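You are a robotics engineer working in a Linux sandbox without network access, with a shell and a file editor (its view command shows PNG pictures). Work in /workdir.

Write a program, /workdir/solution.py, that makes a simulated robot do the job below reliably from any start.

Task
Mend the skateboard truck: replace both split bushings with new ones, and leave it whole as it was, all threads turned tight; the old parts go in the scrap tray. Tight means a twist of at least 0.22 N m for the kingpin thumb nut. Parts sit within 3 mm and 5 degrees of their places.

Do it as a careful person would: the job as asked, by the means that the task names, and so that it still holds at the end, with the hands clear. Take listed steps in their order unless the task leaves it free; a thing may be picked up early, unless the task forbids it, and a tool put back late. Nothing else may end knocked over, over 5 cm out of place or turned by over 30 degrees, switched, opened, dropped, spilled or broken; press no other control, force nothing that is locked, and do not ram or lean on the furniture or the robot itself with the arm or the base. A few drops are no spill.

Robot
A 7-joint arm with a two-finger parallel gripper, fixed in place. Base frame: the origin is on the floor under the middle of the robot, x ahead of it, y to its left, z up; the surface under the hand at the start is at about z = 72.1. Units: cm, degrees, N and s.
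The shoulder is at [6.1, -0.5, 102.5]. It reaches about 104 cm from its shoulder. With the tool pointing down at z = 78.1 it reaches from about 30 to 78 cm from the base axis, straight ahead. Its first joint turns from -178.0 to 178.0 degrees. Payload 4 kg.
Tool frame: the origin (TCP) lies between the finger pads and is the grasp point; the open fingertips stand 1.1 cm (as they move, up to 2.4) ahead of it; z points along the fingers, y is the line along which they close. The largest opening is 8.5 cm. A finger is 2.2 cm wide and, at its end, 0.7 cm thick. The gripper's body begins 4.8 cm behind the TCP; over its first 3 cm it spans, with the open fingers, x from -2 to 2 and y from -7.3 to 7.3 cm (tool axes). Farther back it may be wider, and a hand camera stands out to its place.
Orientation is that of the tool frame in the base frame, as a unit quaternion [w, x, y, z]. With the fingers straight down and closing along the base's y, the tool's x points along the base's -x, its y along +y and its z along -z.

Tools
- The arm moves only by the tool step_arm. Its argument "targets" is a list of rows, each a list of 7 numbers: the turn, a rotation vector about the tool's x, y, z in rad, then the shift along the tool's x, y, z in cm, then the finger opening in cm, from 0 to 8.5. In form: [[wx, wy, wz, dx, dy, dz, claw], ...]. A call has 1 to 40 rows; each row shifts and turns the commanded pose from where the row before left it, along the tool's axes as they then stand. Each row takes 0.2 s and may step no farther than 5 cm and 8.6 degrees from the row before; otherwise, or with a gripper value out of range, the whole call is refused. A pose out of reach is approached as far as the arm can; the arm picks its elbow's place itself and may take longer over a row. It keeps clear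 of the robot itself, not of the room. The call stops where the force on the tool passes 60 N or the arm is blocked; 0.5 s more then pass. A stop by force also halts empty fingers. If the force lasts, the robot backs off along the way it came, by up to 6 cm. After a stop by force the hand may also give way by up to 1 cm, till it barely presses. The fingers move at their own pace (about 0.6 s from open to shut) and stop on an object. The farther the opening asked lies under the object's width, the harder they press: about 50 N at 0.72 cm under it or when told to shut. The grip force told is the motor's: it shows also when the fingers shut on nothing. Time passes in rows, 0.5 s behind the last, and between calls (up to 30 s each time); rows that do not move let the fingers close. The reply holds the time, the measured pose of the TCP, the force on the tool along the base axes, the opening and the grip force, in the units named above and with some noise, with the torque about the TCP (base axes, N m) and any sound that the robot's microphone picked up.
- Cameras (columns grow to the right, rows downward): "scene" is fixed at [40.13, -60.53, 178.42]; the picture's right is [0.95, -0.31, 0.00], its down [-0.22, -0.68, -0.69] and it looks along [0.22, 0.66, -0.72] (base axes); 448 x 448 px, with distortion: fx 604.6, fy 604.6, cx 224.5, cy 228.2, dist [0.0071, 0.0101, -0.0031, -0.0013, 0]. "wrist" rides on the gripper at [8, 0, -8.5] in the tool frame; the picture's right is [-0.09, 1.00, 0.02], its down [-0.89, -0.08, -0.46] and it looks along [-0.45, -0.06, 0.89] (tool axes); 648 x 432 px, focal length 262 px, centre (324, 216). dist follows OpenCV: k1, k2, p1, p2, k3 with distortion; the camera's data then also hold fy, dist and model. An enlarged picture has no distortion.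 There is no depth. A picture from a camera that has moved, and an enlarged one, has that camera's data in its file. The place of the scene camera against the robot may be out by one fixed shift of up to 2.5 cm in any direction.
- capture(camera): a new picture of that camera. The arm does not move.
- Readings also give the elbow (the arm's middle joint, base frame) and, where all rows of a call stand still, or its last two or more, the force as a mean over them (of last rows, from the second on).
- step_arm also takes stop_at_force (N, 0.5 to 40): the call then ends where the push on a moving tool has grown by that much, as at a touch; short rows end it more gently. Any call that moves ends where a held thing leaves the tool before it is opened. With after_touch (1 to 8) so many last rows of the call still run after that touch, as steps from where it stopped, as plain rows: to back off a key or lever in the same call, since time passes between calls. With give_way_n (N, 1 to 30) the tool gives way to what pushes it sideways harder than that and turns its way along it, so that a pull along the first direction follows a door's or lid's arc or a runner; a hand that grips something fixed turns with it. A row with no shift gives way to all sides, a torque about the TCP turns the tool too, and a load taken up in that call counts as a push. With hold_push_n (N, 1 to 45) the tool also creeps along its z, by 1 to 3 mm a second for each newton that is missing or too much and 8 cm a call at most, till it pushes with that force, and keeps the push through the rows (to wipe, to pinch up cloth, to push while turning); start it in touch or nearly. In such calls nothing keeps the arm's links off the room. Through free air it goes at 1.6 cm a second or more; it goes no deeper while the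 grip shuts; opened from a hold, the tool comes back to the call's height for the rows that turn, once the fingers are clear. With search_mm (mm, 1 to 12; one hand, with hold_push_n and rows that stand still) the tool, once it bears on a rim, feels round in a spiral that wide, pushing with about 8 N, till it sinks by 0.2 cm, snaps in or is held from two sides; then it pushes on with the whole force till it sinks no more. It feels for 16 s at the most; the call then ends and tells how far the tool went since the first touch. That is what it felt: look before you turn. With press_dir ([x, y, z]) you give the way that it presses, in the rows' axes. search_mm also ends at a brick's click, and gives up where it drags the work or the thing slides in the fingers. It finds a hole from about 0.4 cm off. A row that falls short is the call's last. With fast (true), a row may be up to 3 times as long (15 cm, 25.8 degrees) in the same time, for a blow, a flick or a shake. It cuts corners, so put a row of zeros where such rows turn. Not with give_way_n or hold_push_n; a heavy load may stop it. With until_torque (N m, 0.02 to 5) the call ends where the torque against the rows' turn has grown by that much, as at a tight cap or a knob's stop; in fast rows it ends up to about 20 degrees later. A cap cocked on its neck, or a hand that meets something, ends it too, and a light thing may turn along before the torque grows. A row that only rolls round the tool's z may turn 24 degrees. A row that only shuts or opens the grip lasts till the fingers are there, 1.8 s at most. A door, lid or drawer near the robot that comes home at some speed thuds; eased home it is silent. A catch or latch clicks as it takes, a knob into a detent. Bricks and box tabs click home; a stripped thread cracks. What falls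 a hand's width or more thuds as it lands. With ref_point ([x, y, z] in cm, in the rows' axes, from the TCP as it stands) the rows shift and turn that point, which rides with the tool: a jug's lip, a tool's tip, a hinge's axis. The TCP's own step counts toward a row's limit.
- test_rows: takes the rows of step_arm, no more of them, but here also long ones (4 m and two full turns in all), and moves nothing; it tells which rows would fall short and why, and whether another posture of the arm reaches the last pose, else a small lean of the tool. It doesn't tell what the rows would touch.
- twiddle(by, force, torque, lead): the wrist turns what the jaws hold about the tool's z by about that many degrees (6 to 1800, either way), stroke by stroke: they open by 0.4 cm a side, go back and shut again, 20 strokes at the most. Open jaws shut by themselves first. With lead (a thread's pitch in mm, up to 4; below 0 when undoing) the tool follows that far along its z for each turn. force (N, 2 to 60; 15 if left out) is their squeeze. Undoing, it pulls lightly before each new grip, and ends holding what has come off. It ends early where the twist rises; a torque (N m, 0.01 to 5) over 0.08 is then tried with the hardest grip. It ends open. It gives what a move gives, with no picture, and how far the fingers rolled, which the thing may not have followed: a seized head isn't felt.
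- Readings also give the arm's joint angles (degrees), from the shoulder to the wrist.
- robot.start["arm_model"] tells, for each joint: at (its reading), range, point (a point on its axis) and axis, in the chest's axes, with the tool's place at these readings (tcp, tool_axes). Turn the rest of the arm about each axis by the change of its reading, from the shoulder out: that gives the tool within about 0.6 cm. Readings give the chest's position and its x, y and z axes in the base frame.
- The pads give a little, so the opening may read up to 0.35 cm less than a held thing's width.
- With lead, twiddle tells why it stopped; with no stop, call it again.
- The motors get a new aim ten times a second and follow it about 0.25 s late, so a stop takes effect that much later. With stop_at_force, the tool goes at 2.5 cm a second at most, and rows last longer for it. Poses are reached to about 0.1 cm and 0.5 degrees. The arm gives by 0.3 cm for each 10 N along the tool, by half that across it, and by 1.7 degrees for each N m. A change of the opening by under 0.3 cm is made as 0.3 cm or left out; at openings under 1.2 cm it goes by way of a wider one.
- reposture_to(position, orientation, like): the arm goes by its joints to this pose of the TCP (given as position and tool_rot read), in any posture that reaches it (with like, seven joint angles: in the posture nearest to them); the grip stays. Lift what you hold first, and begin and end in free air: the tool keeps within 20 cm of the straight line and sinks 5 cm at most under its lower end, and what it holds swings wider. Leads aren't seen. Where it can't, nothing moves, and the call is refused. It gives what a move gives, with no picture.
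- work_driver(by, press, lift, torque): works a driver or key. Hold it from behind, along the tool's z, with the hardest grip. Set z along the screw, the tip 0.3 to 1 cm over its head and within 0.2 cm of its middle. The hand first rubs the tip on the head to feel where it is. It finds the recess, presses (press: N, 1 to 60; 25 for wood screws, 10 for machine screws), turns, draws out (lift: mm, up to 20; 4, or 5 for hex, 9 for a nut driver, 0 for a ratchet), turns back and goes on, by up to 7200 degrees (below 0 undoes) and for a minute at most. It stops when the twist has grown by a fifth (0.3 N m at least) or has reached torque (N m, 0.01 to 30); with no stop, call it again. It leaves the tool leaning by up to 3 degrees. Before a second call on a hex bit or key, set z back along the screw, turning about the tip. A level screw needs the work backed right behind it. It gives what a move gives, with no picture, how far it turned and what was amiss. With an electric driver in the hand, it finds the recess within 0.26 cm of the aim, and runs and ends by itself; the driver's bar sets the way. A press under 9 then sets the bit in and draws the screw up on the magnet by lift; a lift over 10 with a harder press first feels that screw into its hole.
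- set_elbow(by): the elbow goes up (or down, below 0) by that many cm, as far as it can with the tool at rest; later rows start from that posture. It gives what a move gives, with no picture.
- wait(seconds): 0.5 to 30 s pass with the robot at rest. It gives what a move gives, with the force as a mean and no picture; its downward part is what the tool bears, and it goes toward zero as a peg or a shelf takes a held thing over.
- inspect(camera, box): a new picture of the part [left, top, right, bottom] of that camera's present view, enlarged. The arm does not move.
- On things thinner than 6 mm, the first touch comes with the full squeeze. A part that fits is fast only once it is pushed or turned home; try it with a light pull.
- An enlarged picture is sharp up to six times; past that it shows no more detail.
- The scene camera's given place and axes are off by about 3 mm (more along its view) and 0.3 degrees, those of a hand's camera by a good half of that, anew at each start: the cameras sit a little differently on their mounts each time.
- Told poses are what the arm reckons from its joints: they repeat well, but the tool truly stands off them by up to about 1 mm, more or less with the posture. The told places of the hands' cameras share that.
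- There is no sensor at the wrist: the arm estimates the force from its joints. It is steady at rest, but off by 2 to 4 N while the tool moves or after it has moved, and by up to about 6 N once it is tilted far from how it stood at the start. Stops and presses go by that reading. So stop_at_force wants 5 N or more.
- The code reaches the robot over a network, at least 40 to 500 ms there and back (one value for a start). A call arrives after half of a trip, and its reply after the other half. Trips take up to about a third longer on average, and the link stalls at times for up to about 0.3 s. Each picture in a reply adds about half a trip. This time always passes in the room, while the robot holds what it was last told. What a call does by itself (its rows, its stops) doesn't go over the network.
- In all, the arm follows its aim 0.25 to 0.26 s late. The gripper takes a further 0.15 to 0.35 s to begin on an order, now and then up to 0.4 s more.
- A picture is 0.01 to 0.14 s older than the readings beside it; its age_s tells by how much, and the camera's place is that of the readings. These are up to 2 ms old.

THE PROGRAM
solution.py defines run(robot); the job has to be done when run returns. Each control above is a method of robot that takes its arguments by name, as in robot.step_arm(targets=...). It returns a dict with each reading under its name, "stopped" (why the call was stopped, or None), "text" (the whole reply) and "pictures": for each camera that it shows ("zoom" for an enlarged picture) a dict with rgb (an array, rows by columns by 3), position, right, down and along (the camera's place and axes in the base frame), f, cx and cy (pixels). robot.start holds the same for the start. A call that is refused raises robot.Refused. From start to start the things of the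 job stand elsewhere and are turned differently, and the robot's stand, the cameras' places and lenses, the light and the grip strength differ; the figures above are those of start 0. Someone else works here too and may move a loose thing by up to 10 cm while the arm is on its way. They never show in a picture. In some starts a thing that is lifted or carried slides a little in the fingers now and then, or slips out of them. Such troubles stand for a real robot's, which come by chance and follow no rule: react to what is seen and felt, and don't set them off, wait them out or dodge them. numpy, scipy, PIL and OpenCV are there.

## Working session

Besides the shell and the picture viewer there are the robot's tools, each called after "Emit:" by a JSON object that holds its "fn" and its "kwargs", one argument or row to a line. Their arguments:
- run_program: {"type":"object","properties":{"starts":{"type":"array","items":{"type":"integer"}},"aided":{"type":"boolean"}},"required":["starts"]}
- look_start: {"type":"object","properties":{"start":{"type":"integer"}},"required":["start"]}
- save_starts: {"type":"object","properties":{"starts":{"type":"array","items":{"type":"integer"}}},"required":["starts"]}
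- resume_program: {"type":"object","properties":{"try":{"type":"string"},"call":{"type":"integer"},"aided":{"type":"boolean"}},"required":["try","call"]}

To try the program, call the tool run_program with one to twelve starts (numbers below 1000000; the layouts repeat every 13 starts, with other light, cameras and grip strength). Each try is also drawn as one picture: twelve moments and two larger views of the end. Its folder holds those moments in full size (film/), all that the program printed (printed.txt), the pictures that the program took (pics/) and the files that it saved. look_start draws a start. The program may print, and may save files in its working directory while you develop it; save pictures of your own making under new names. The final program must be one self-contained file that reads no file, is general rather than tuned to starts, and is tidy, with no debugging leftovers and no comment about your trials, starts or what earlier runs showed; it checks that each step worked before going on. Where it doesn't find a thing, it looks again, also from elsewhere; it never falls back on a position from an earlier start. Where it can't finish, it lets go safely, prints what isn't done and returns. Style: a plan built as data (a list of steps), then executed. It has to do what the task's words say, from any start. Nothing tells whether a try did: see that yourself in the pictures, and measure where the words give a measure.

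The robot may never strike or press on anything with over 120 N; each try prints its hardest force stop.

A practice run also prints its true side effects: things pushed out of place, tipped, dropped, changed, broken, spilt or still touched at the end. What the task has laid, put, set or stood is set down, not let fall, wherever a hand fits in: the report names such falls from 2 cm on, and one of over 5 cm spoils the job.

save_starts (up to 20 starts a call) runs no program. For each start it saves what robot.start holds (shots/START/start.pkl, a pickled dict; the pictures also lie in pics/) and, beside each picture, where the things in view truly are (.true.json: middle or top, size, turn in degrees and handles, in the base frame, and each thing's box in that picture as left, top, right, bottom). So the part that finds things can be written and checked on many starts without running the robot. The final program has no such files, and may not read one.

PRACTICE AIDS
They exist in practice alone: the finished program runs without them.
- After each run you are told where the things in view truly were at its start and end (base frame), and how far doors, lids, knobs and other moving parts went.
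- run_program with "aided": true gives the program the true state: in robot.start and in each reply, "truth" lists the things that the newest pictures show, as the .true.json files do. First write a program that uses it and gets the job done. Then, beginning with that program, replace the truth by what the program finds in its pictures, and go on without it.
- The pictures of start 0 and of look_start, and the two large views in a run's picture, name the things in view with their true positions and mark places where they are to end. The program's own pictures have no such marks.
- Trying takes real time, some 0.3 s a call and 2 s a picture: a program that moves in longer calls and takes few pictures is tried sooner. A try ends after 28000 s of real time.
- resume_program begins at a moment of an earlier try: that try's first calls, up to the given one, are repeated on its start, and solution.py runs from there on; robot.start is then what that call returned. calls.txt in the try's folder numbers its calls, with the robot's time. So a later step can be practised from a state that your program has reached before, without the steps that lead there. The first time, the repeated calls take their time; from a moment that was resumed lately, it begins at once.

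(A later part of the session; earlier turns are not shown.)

Emit:
{"fn": "run_program", "kwargs": {
  "starts": [500,501,502,503,504,505,506,507,508,509,510,511]
}}

```text
start 500: the program ran to its end; ended at 917 s after 213 calls; force stops 0; side effects: none; picture: runs/042_start500/film.png
truly, at the start (base frame, cm): barrel bushing middle [30.9, 56.8, 72.2], turned -59.0 degrees; wheeled truck hanger middle [50.2, 50.7, 81.7], turned -46.0 degrees; barrel bushing middle [35.4, 54.2, 72.2], turned 65.0 degrees; kingpin thumb nut middle [51.7, 49.1, 83.7], turned -46.0 degrees; split bushing middle [51.7, 49.1, 80.0], turned -46.0 degrees; split bushing middle [51.7, 49.1, 82.0], turned -46.0 degrees; scrap tray inside top [39.7, 74.1, 71.5], turned -40.0 degrees; spares tray middle [33.6, 57.7, 71.7], turned -44.0 degrees
truly, at the end (base frame, cm): barrel bushing middle [51.7, 49.1, 80.0], turned -151.0 degrees; wheeled truck hanger middle [50.2, 50.7, 81.7], turned -46.0 degrees; barrel bushing middle [51.8, 49.1, 82.0], turned -17.0 degrees; kingpin thumb nut middle [51.7, 49.1, 83.7], turned -31.0 degrees; split bushing middle [39.7, 73.0, 72.2], turned 56.0 degrees; split bushing middle [40.2, 76.4, 72.2], turned 67.0 degrees; scrap tray inside top [39.6, 74.1, 71.5], turned -40.0 degrees; spares tray middle [33.6, 57.7, 71.7], turned -44.0 degrees
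Done: both bushings are replaced, the nut is tight and the old ones lie in the scrap tray.

start 501: the program ran to its end; ended at 776 s after 210 calls; force stops 0; side effects: none; picture: runs/042_start501/film.png
truly, at the start (base frame, cm): barrel bushing middle [51.6, 25.1, 72.6], turned -38.0 degrees; wheeled truck hanger middle [64.0, -5.3, 82.1], turned -89.0 degrees; barrel bushing middle [53.1, 18.1, 72.6], turned 126.0 degrees; kingpin thumb nut middle [64.1, -7.5, 84.3], turned 51.0 degrees; split bushing middle [64.1, -7.5, 82.5], turned -89.0 degrees; scrap tray inside top [71.2, 16.5, 71.9], turned -94.0 degrees
truly, at the end (base frame, cm): wheeled truck hanger middle [64.1, -5.4, 82.1], turned -90.0 degrees; barrel bushing middle [64.1, -7.5, 82.5], turned 20.0 degrees; kingpin thumb nut middle [64.1, -7.5, 84.1], turned 77.0 degrees; split bushing middle [71.6, 13.6, 72.6], turned 74.0 degrees; split bushing middle [71.3, 17.0, 72.6], turned 14.0 degrees; scrap tray inside top [71.4, 16.5, 71.9], turned -93.0 degrees; spares tray middle [53.6, 23.0, 72.1], turned -72.0 degrees; scrap tray middle [71.4, 16.5, 73.0], turned -93.0 degrees; truck leaflet middle [89.6, -9.0, 84.8], turned -93.0 degrees
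Done: both bushings are replaced, the nut is tight and the old ones lie in the scrap tray.

start 502: the program ran to its end; ended at 856 s after 210 calls; force stops 0; side effects: none; picture: runs/042_start502/film.png
truly, at the start (base frame, cm): barrel bushing middle [61.9, 40.0, 73.9], turned -86.0 degrees; wheeled truck hanger middle [65.7, 7.9, 83.4], turned -92.0 degrees; barrel bushing middle [58.8, 34.4, 73.9], turned -119.0 degrees; kingpin thumb nut middle [65.6, 5.7, 85.4], turned 38.0 degrees; split bushing middle [65.6, 5.7, 83.7], turned -92.0 degrees; scrap tray inside top [72.7, 30.9, 73.2], turned -93.0 degrees
truly, at the end (base frame, cm): wheeled truck hanger middle [65.8, 7.8, 83.4], turned -92.0 degrees; barrel bushing middle [65.7, 5.6, 83.7], turned 120.0 degrees; kingpin thumb nut middle [65.6, 5.7, 85.4], turned 62.0 degrees; split bushing middle [74.7, 31.7, 73.9], turned 24.0 degrees; split bushing middle [70.9, 32.2, 73.9], turned 25.0 degrees; scrap tray inside top [72.8, 31.0, 73.2], turned -93.0 degrees; scrap tray middle [72.8, 31.0, 74.3], turned -93.0 degrees; truck leaflet middle [91.9, 4.5, 86.1], turned -92.0 degrees; spares tray middle [58.8, 39.1, 73.4], turned -115.0 degrees
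Done: both bushings are replaced, the nut is tight and the old ones lie in the scrap tray.

start 503: the program ran to its end; ended at 892 s after 213 calls; force stops 0; side effects: none; picture: runs/042_start503/film.png
truly, at the start (base frame, cm): barrel bushing middle [57.1, 43.9, 72.3], turned 72.0 degrees; wheeled truck hanger middle [71.8, 21.3, 81.8], turned -85.0 degrees; barrel bushing middle [59.1, 37.2, 72.3], turned 126.0 degrees; kingpin thumb nut middle [72.0, 19.2, 83.9], turned -85.0 degrees; split bushing middle [72.0, 19.2, 80.2], turned -85.0 degrees; split bushing middle [72.0, 19.2, 82.2], turned -85.0 degrees; scrap tray inside top [76.8, 51.0, 71.6], turned -99.0 degrees
truly, at the end (base frame, cm): barrel bushing middle [72.0, 19.2, 80.2], turned -123.0 degrees; wheeled truck hanger middle [71.8, 21.4, 81.8], turned -85.0 degrees; barrel bushing middle [72.0, 19.1, 82.2], turned -5.0 degrees; kingpin thumb nut middle [72.0, 19.2, 83.9], turned -73.0 degrees; split bushing middle [76.8, 49.4, 72.3], turned 41.0 degrees; split bushing middle [78.7, 52.1, 72.3], turned 34.0 degrees; scrap tray inside top [77.1, 51.3, 71.6], turned -99.0 degrees; spares tray middle [59.2, 40.9, 71.8], turned -46.0 degrees
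Done: both bushings are replaced, the nut is tight and the old ones lie in the scrap tray.

start 504: the program ran to its end; ended at 773 s after 209 calls; force stops 0; side effects: none; picture: runs/042_start504/film.png
truly, at the start (base frame, cm): barrel bushing middle [58.1, 33.8, 74.0], turned -15.0 degrees; wheeled truck hanger middle [71.9, 10.9, 83.5], turned -84.0 degrees; barrel bushing middle [54.4, 26.2, 74.0], turned -9.0 degrees; kingpin thumb nut middle [72.2, 8.7, 85.7], turned 100.0 degrees; scrap tray inside top [77.1, 34.0, 73.3], turned -68.0 degrees
truly, at the end (base frame, cm): barrel bushing middle [72.2, 8.7, 83.8], turned -129.0 degrees; wheeled truck hanger middle [71.9, 10.9, 83.5], turned -84.0 degrees; kingpin thumb nut middle [72.2, 8.7, 85.5], turned 133.0 degrees; split bushing middle [75.3, 33.3, 74.0], turned 25.0 degrees; split bushing middle [79.2, 34.9, 74.0], turned 24.0 degrees; scrap tray inside top [77.2, 34.1, 73.3], turned -68.0 degrees; spares tray middle [57.6, 28.9, 73.5], turned -115.0 degrees; truck leaflet middle [96.7, 6.0, 86.1], turned -85.0 degrees; scrap tray middle [77.2, 34.1, 74.4], turned -68.0 degrees
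Done: both bushings are replaced, the nut is tight and the old ones lie in the scrap tray.

start 505: the program ran to its end; ended at 817 s after 222 calls; force stops 0; side effects: none; picture: runs/042_start505/film.png
truly, at the start (base frame, cm): barrel bushing middle [58.1, 18.6, 72.8], turned 32.0 degrees; wheeled truck hanger middle [65.4, -7.8, 82.3], turned -85.0 degrees; barrel bushing middle [62.9, 15.8, 72.8], turned 76.0 degrees; kingpin thumb nut middle [65.6, -10.0, 84.5], turned -175.0 degrees; split bushing middle [65.6, -10.0, 80.6], turned -85.0 degrees; split bushing middle [65.6, -10.0, 82.6], turned -85.0 degrees; scrap tray inside top [77.0, 18.2, 72.1], turned -119.0 degrees
truly, at the end (base frame, cm): barrel bushing middle [65.7, -10.0, 80.6], turned -85.0 degrees; wheeled truck hanger middle [65.5, -7.9, 82.3], turned -85.0 degrees; barrel bushing middle [65.7, -10.0, 82.6], turned -116.0 degrees; kingpin thumb nut middle [65.6, -10.0, 84.3], turned -143.0 degrees; split bushing middle [78.9, 18.7, 72.8], turned 15.0 degrees; split bushing middle [76.2, 17.5, 72.8], turned 15.0 degrees; scrap tray inside top [77.1, 18.2, 72.1], turned -119.0 degrees; spares tray middle [61.3, 16.7, 72.3], turned -71.0 degrees; truck leaflet middle [93.0, -13.6, 84.9], turned -81.0 degrees
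Done: both bushings are replaced, the nut is tight and the old ones lie in the scrap tray.

start 506: the program ran to its end; ended at 841 s after 209 calls; force stops 0; side effects: none; picture: runs/042_start506/film.png
truly, at the start (base frame, cm): barrel bushing middle [26.3, 57.1, 72.8], turned 117.0 degrees; wheeled truck hanger middle [50.1, 50.9, 82.3], turned -50.0 degrees; barrel bushing middle [31.9, 53.3, 72.8], turned 86.0 degrees; kingpin thumb nut middle [51.6, 49.3, 84.3], turned -50.0 degrees; split bushing middle [51.6, 49.3, 82.6], turned -50.0 degrees; scrap tray inside top [41.3, 74.3, 72.1], turned -53.0 degrees
truly, at the end (base frame, cm): wheeled truck hanger middle [50.2, 50.9, 82.3], turned -50.0 degrees; barrel bushing middle [51.6, 49.2, 82.6], turned -24.0 degrees; kingpin thumb nut middle [51.6, 49.3, 84.3], turned 114.0 degrees; split bushing middle [41.4, 72.5, 72.8], turned 65.0 degrees; split bushing middle [42.2, 75.9, 72.8], turned 65.0 degrees; scrap tray inside top [41.4, 74.3, 72.1], turned -53.0 degrees; spares tray middle [29.9, 56.8, 72.3], turned -39.0 degrees
Done: both bushings are replaced, the nut is tight and the old ones lie in the scrap tray.

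start 507: the program ran to its end; ended at 904 s after 209 calls; force stops 0; side effects: none; picture: runs/042_start507/film.png
truly, at the start (base frame, cm): barrel bushing middle [58.9, 24.2, 73.2], turned 16.0 degrees; wheeled truck hanger middle [73.2, 5.1, 82.7], turned -91.0 degrees; barrel bushing middle [57.0, 19.6, 73.2], turned -124.0 degrees; kingpin thumb nut middle [73.1, 2.9, 84.7], turned -91.0 degrees; split bushing middle [73.1, 2.9, 81.1], turned -91.0 degrees; split bushing middle [73.1, 2.9, 83.1], turned -91.0 degrees; scrap tray inside top [80.8, 26.8, 72.5], turned -75.0 degrees; spares tray middle [58.2, 20.1, 72.7], turned -93.0 degrees
truly, at the end (base frame, cm): wheeled truck hanger middle [73.2, 5.1, 82.7], turned -91.0 degrees; barrel bushing middle [73.2, 2.9, 83.1], turned 145.0 degrees; kingpin thumb nut middle [73.1, 2.9, 84.7], turned 102.0 degrees; split bushing middle [79.3, 26.5, 73.2], turned 21.0 degrees; split bushing middle [82.7, 28.0, 73.2], turned 22.0 degrees; scrap tray inside top [81.0, 26.9, 72.5], turned -75.0 degrees; spares tray middle [58.2, 20.1, 72.7], turned -93.0 degrees; scrap tray middle [81.0, 26.9, 73.6], turned -75.0 degrees
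Done: both bushings are replaced, the nut is tight and the old ones lie in the scrap tray.

start 508: the program ran to its end; ended at 807 s after 209 calls; force stops 0; side effects: none; picture: runs/042_start508/film.png
truly, at the start (base frame, cm): barrel bushing middle [24.2, 61.7, 72.6], turned 2.0 degrees; wheeled truck hanger middle [50.7, 43.5, 82.1], turned -52.0 degrees; barrel bushing middle [24.3, 55.4, 72.6], turned 55.0 degrees; kingpin thumb nut middle [52.0, 41.8, 84.4], turned -150.0 degrees; split bushing middle [52.0, 41.8, 82.5], turned -52.0 degrees; scrap tray inside top [37.2, 68.3, 71.9], turned -38.0 degrees
truly, at the end (base frame, cm): barrel bushing middle [52.0, 41.8, 82.5], turned -124.0 degrees; wheeled truck hanger middle [50.7, 43.5, 82.1], turned -51.0 degrees; kingpin thumb nut middle [52.0, 41.8, 84.1], turned -129.0 degrees; split bushing middle [37.0, 66.5, 72.6], turned 66.0 degrees; split bushing middle [38.0, 70.0, 72.6], turned 66.0 degrees; scrap tray inside top [37.2, 68.4, 71.9], turned -38.0 degrees; spares tray middle [25.2, 58.2, 72.1], turned -66.0 degrees
Done: both bushings are replaced, the nut is tight and the old ones lie in the scrap tray.

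start 509: the program ran to its end; ended at 854 s after 210 calls; force stops 0; side effects: none; picture: runs/042_start509/film.png
truly, at the start (base frame, cm): barrel bushing middle [54.7, 20.1, 72.6], turned -16.0 degrees; wheeled truck hanger middle [71.5, -0.4, 82.1], turned -92.0 degrees; barrel bushing middle [60.3, 12.1, 72.6], turned 99.0 degrees; kingpin thumb nut middle [71.4, -2.6, 84.1], turned -92.0 degrees; split bushing middle [71.4, -2.6, 80.4], turned -92.0 degrees; split bushing middle [71.4, -2.6, 82.4], turned -92.0 degrees; scrap tray inside top [77.9, 25.5, 71.9], turned -101.0 degrees; spares tray middle [58.4, 17.0, 72.1], turned -46.0 degrees
truly, at the end (base frame, cm): barrel bushing middle [71.4, -2.6, 80.4], turned -63.0 degrees; wheeled truck hanger middle [71.6, -0.4, 82.1], turned -93.0 degrees; barrel bushing middle [71.5, -2.6, 82.4], turned -9.0 degrees; kingpin thumb nut middle [71.4, -2.6, 84.1], turned 105.0 degrees; split bushing middle [76.3, 25.2, 72.6], turned 20.0 degrees; split bushing middle [79.8, 26.2, 72.6], turned 20.0 degrees; scrap tray inside top [77.9, 25.5, 71.9], turned -101.0 degrees; spares tray middle [58.4, 17.0, 72.1], turned -46.0 degrees; truck leaflet middle [96.9, 3.9, 84.7], turned -92.0 degrees
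Done: both bushings are replaced, the nut is tight and the old ones lie in the scrap tray.

start 510: the program ran to its end; ended at 835 s after 213 calls; force stops 0; side effects: none; picture: runs/042_start510/film.png
truly, at the start (base frame, cm): barrel bushing middle [59.5, 25.8, 73.2], turned -173.0 degrees; wheeled truck hanger middle [69.3, 1.1, 82.7], turned -92.0 degrees; barrel bushing middle [55.0, 21.2, 73.2], turned -12.0 degrees; kingpin thumb nut middle [69.2, -1.1, 84.9], turned 168.0 degrees; split bushing middle [69.2, -1.1, 83.1], turned -92.0 degrees; scrap tray inside top [82.8, 25.9, 72.5], turned -89.0 degrees; spares tray middle [59.0, 24.0, 72.7], turned -137.0 degrees
truly, at the end (base frame, cm): barrel bushing middle [69.3, -1.2, 83.1], turned 125.0 degrees; wheeled truck hanger middle [69.4, 1.1, 82.7], turned -91.0 degrees; kingpin thumb nut middle [69.2, -1.1, 84.8], turned 161.0 degrees; split bushing middle [80.8, 25.3, 73.2], turned 19.0 degrees; split bushing middle [84.3, 26.5, 73.2], turned 24.0 degrees; scrap tray inside top [82.8, 25.9, 72.5], turned -89.0 degrees; spares tray middle [59.0, 24.0, 72.7], turned -137.0 degrees; truck leaflet middle [91.8, -6.5, 85.4], turned -93.0 degrees
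Done: both bushings are replaced, the nut is tight and the old ones lie in the scrap tray.

start 511: the program ran to its end; ended at 859 s after 210 calls; force stops 0; side effects: none; picture: runs/042_start511/film.png
truly, at the start (base frame, cm): barrel bushing middle [69.2, -6.9, 73.1], turned 162.0 degrees; wheeled truck hanger middle [61.0, -30.7, 82.6], turned -134.0 degrees; barrel bushing middle [68.0, -11.8, 73.1], turned -3.0 degrees; kingpin thumb nut middle [59.5, -32.3, 84.9], turned 117.0 degrees; split bushing middle [59.5, -32.3, 81.0], turned -134.0 degrees; split bushing middle [59.5, -32.3, 83.0], turned -134.0 degrees; scrap tray inside top [80.9, -20.9, 72.4], turned -114.0 degrees
truly, at the end (base frame, cm): barrel bushing middle [59.5, -32.3, 83.0], turned 27.0 degrees; wheeled truck hanger middle [61.0, -30.8, 82.6], turned -134.0 degrees; kingpin thumb nut middle [59.5, -32.3, 84.6], turned 142.0 degrees; split bushing middle [78.4, -20.4, 73.1], turned -16.0 degrees; split bushing middle [82.1, -21.3, 73.1], turned -16.0 degrees; scrap tray inside top [81.0, -20.9, 72.4], turned -114.0 degrees; spares tray middle [70.5, -10.0, 72.6], turned -98.0 degrees; scrap tray middle [81.0, -20.9, 73.5], turned -114.0 degrees
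Done: both bushings are replaced, the nut is tight and the old ones lie in the scrap tray.
```

```bash
cd /workdir && ls runs/042_start501/film; cat runs/042_*/printed.txt | sort | uniq -c; cmp solution.py runs/042_start511/solution.py && echo same; python3 - <<'EOF'
import cv2,glob,numpy as np
T=[]
for s in range(500,512):
    f=sorted(glob.glob(f'/workdir/runs/042_start{s}/film/*.png'))[-1]
    im=cv2.imread(f); im=cv2.resize(im,(440,int(440*im.shape[0]/im.shape[1])),interpolation=cv2.INTER_AREA); cv2.putText(im,str(s),(5,im.shape[0]-8),0,.7,(0,255,255),2); T.append(im)
cv2.imwrite('/tmp/end042.png',np.vstack([np.hstack(T[i:i+4]) for i in (0,4,8)]))
EOF
```

```text
00_0s.png
01_25s.png
02_52s.png
03_75s.png
04_95s.png
05_171s.png
06_274s.png
07_324s.png
08_385s.png
09_480s.png
10_604s.png
11_776s.png
     12 Done: both bushings are replaced, the nut is tight and the old ones lie in the scrap tray.
same
```

View /tmp/end042.png

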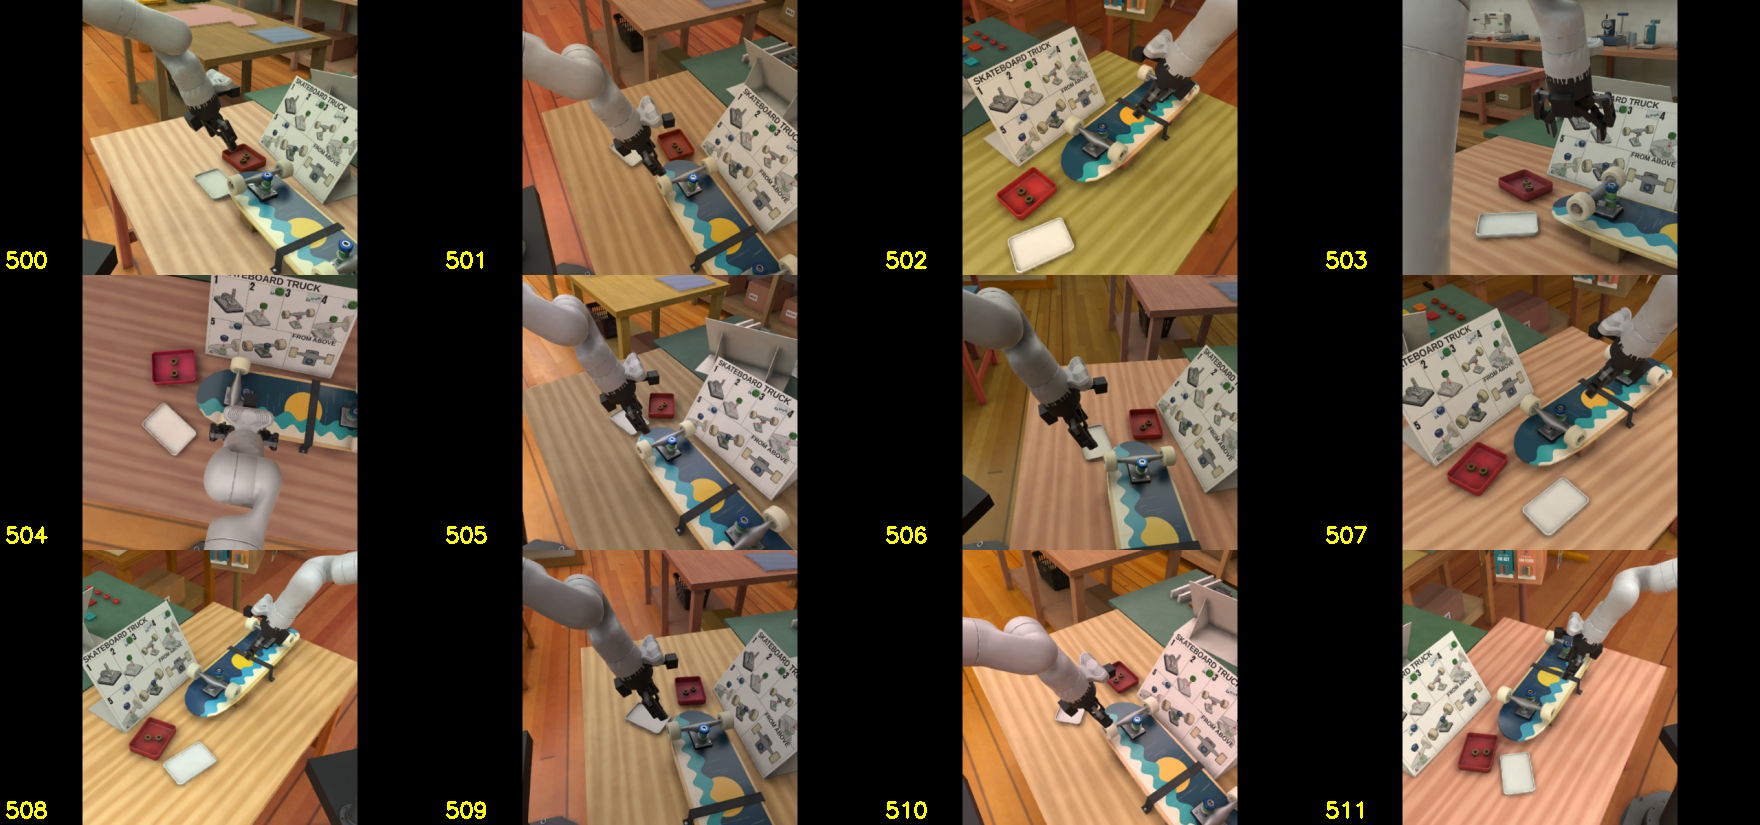

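View /workdir/runs/042_start501/film.png

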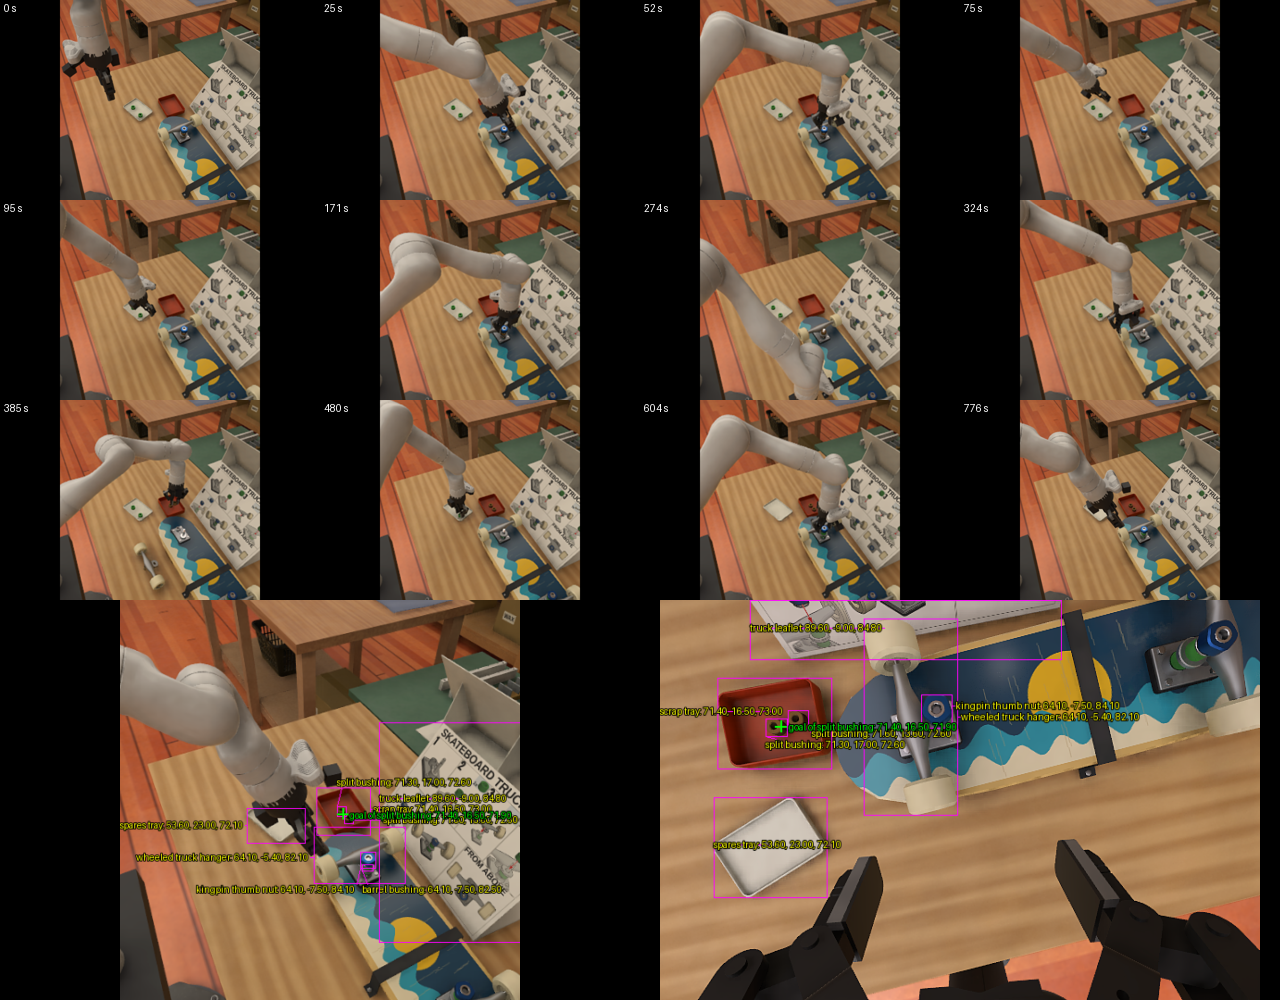

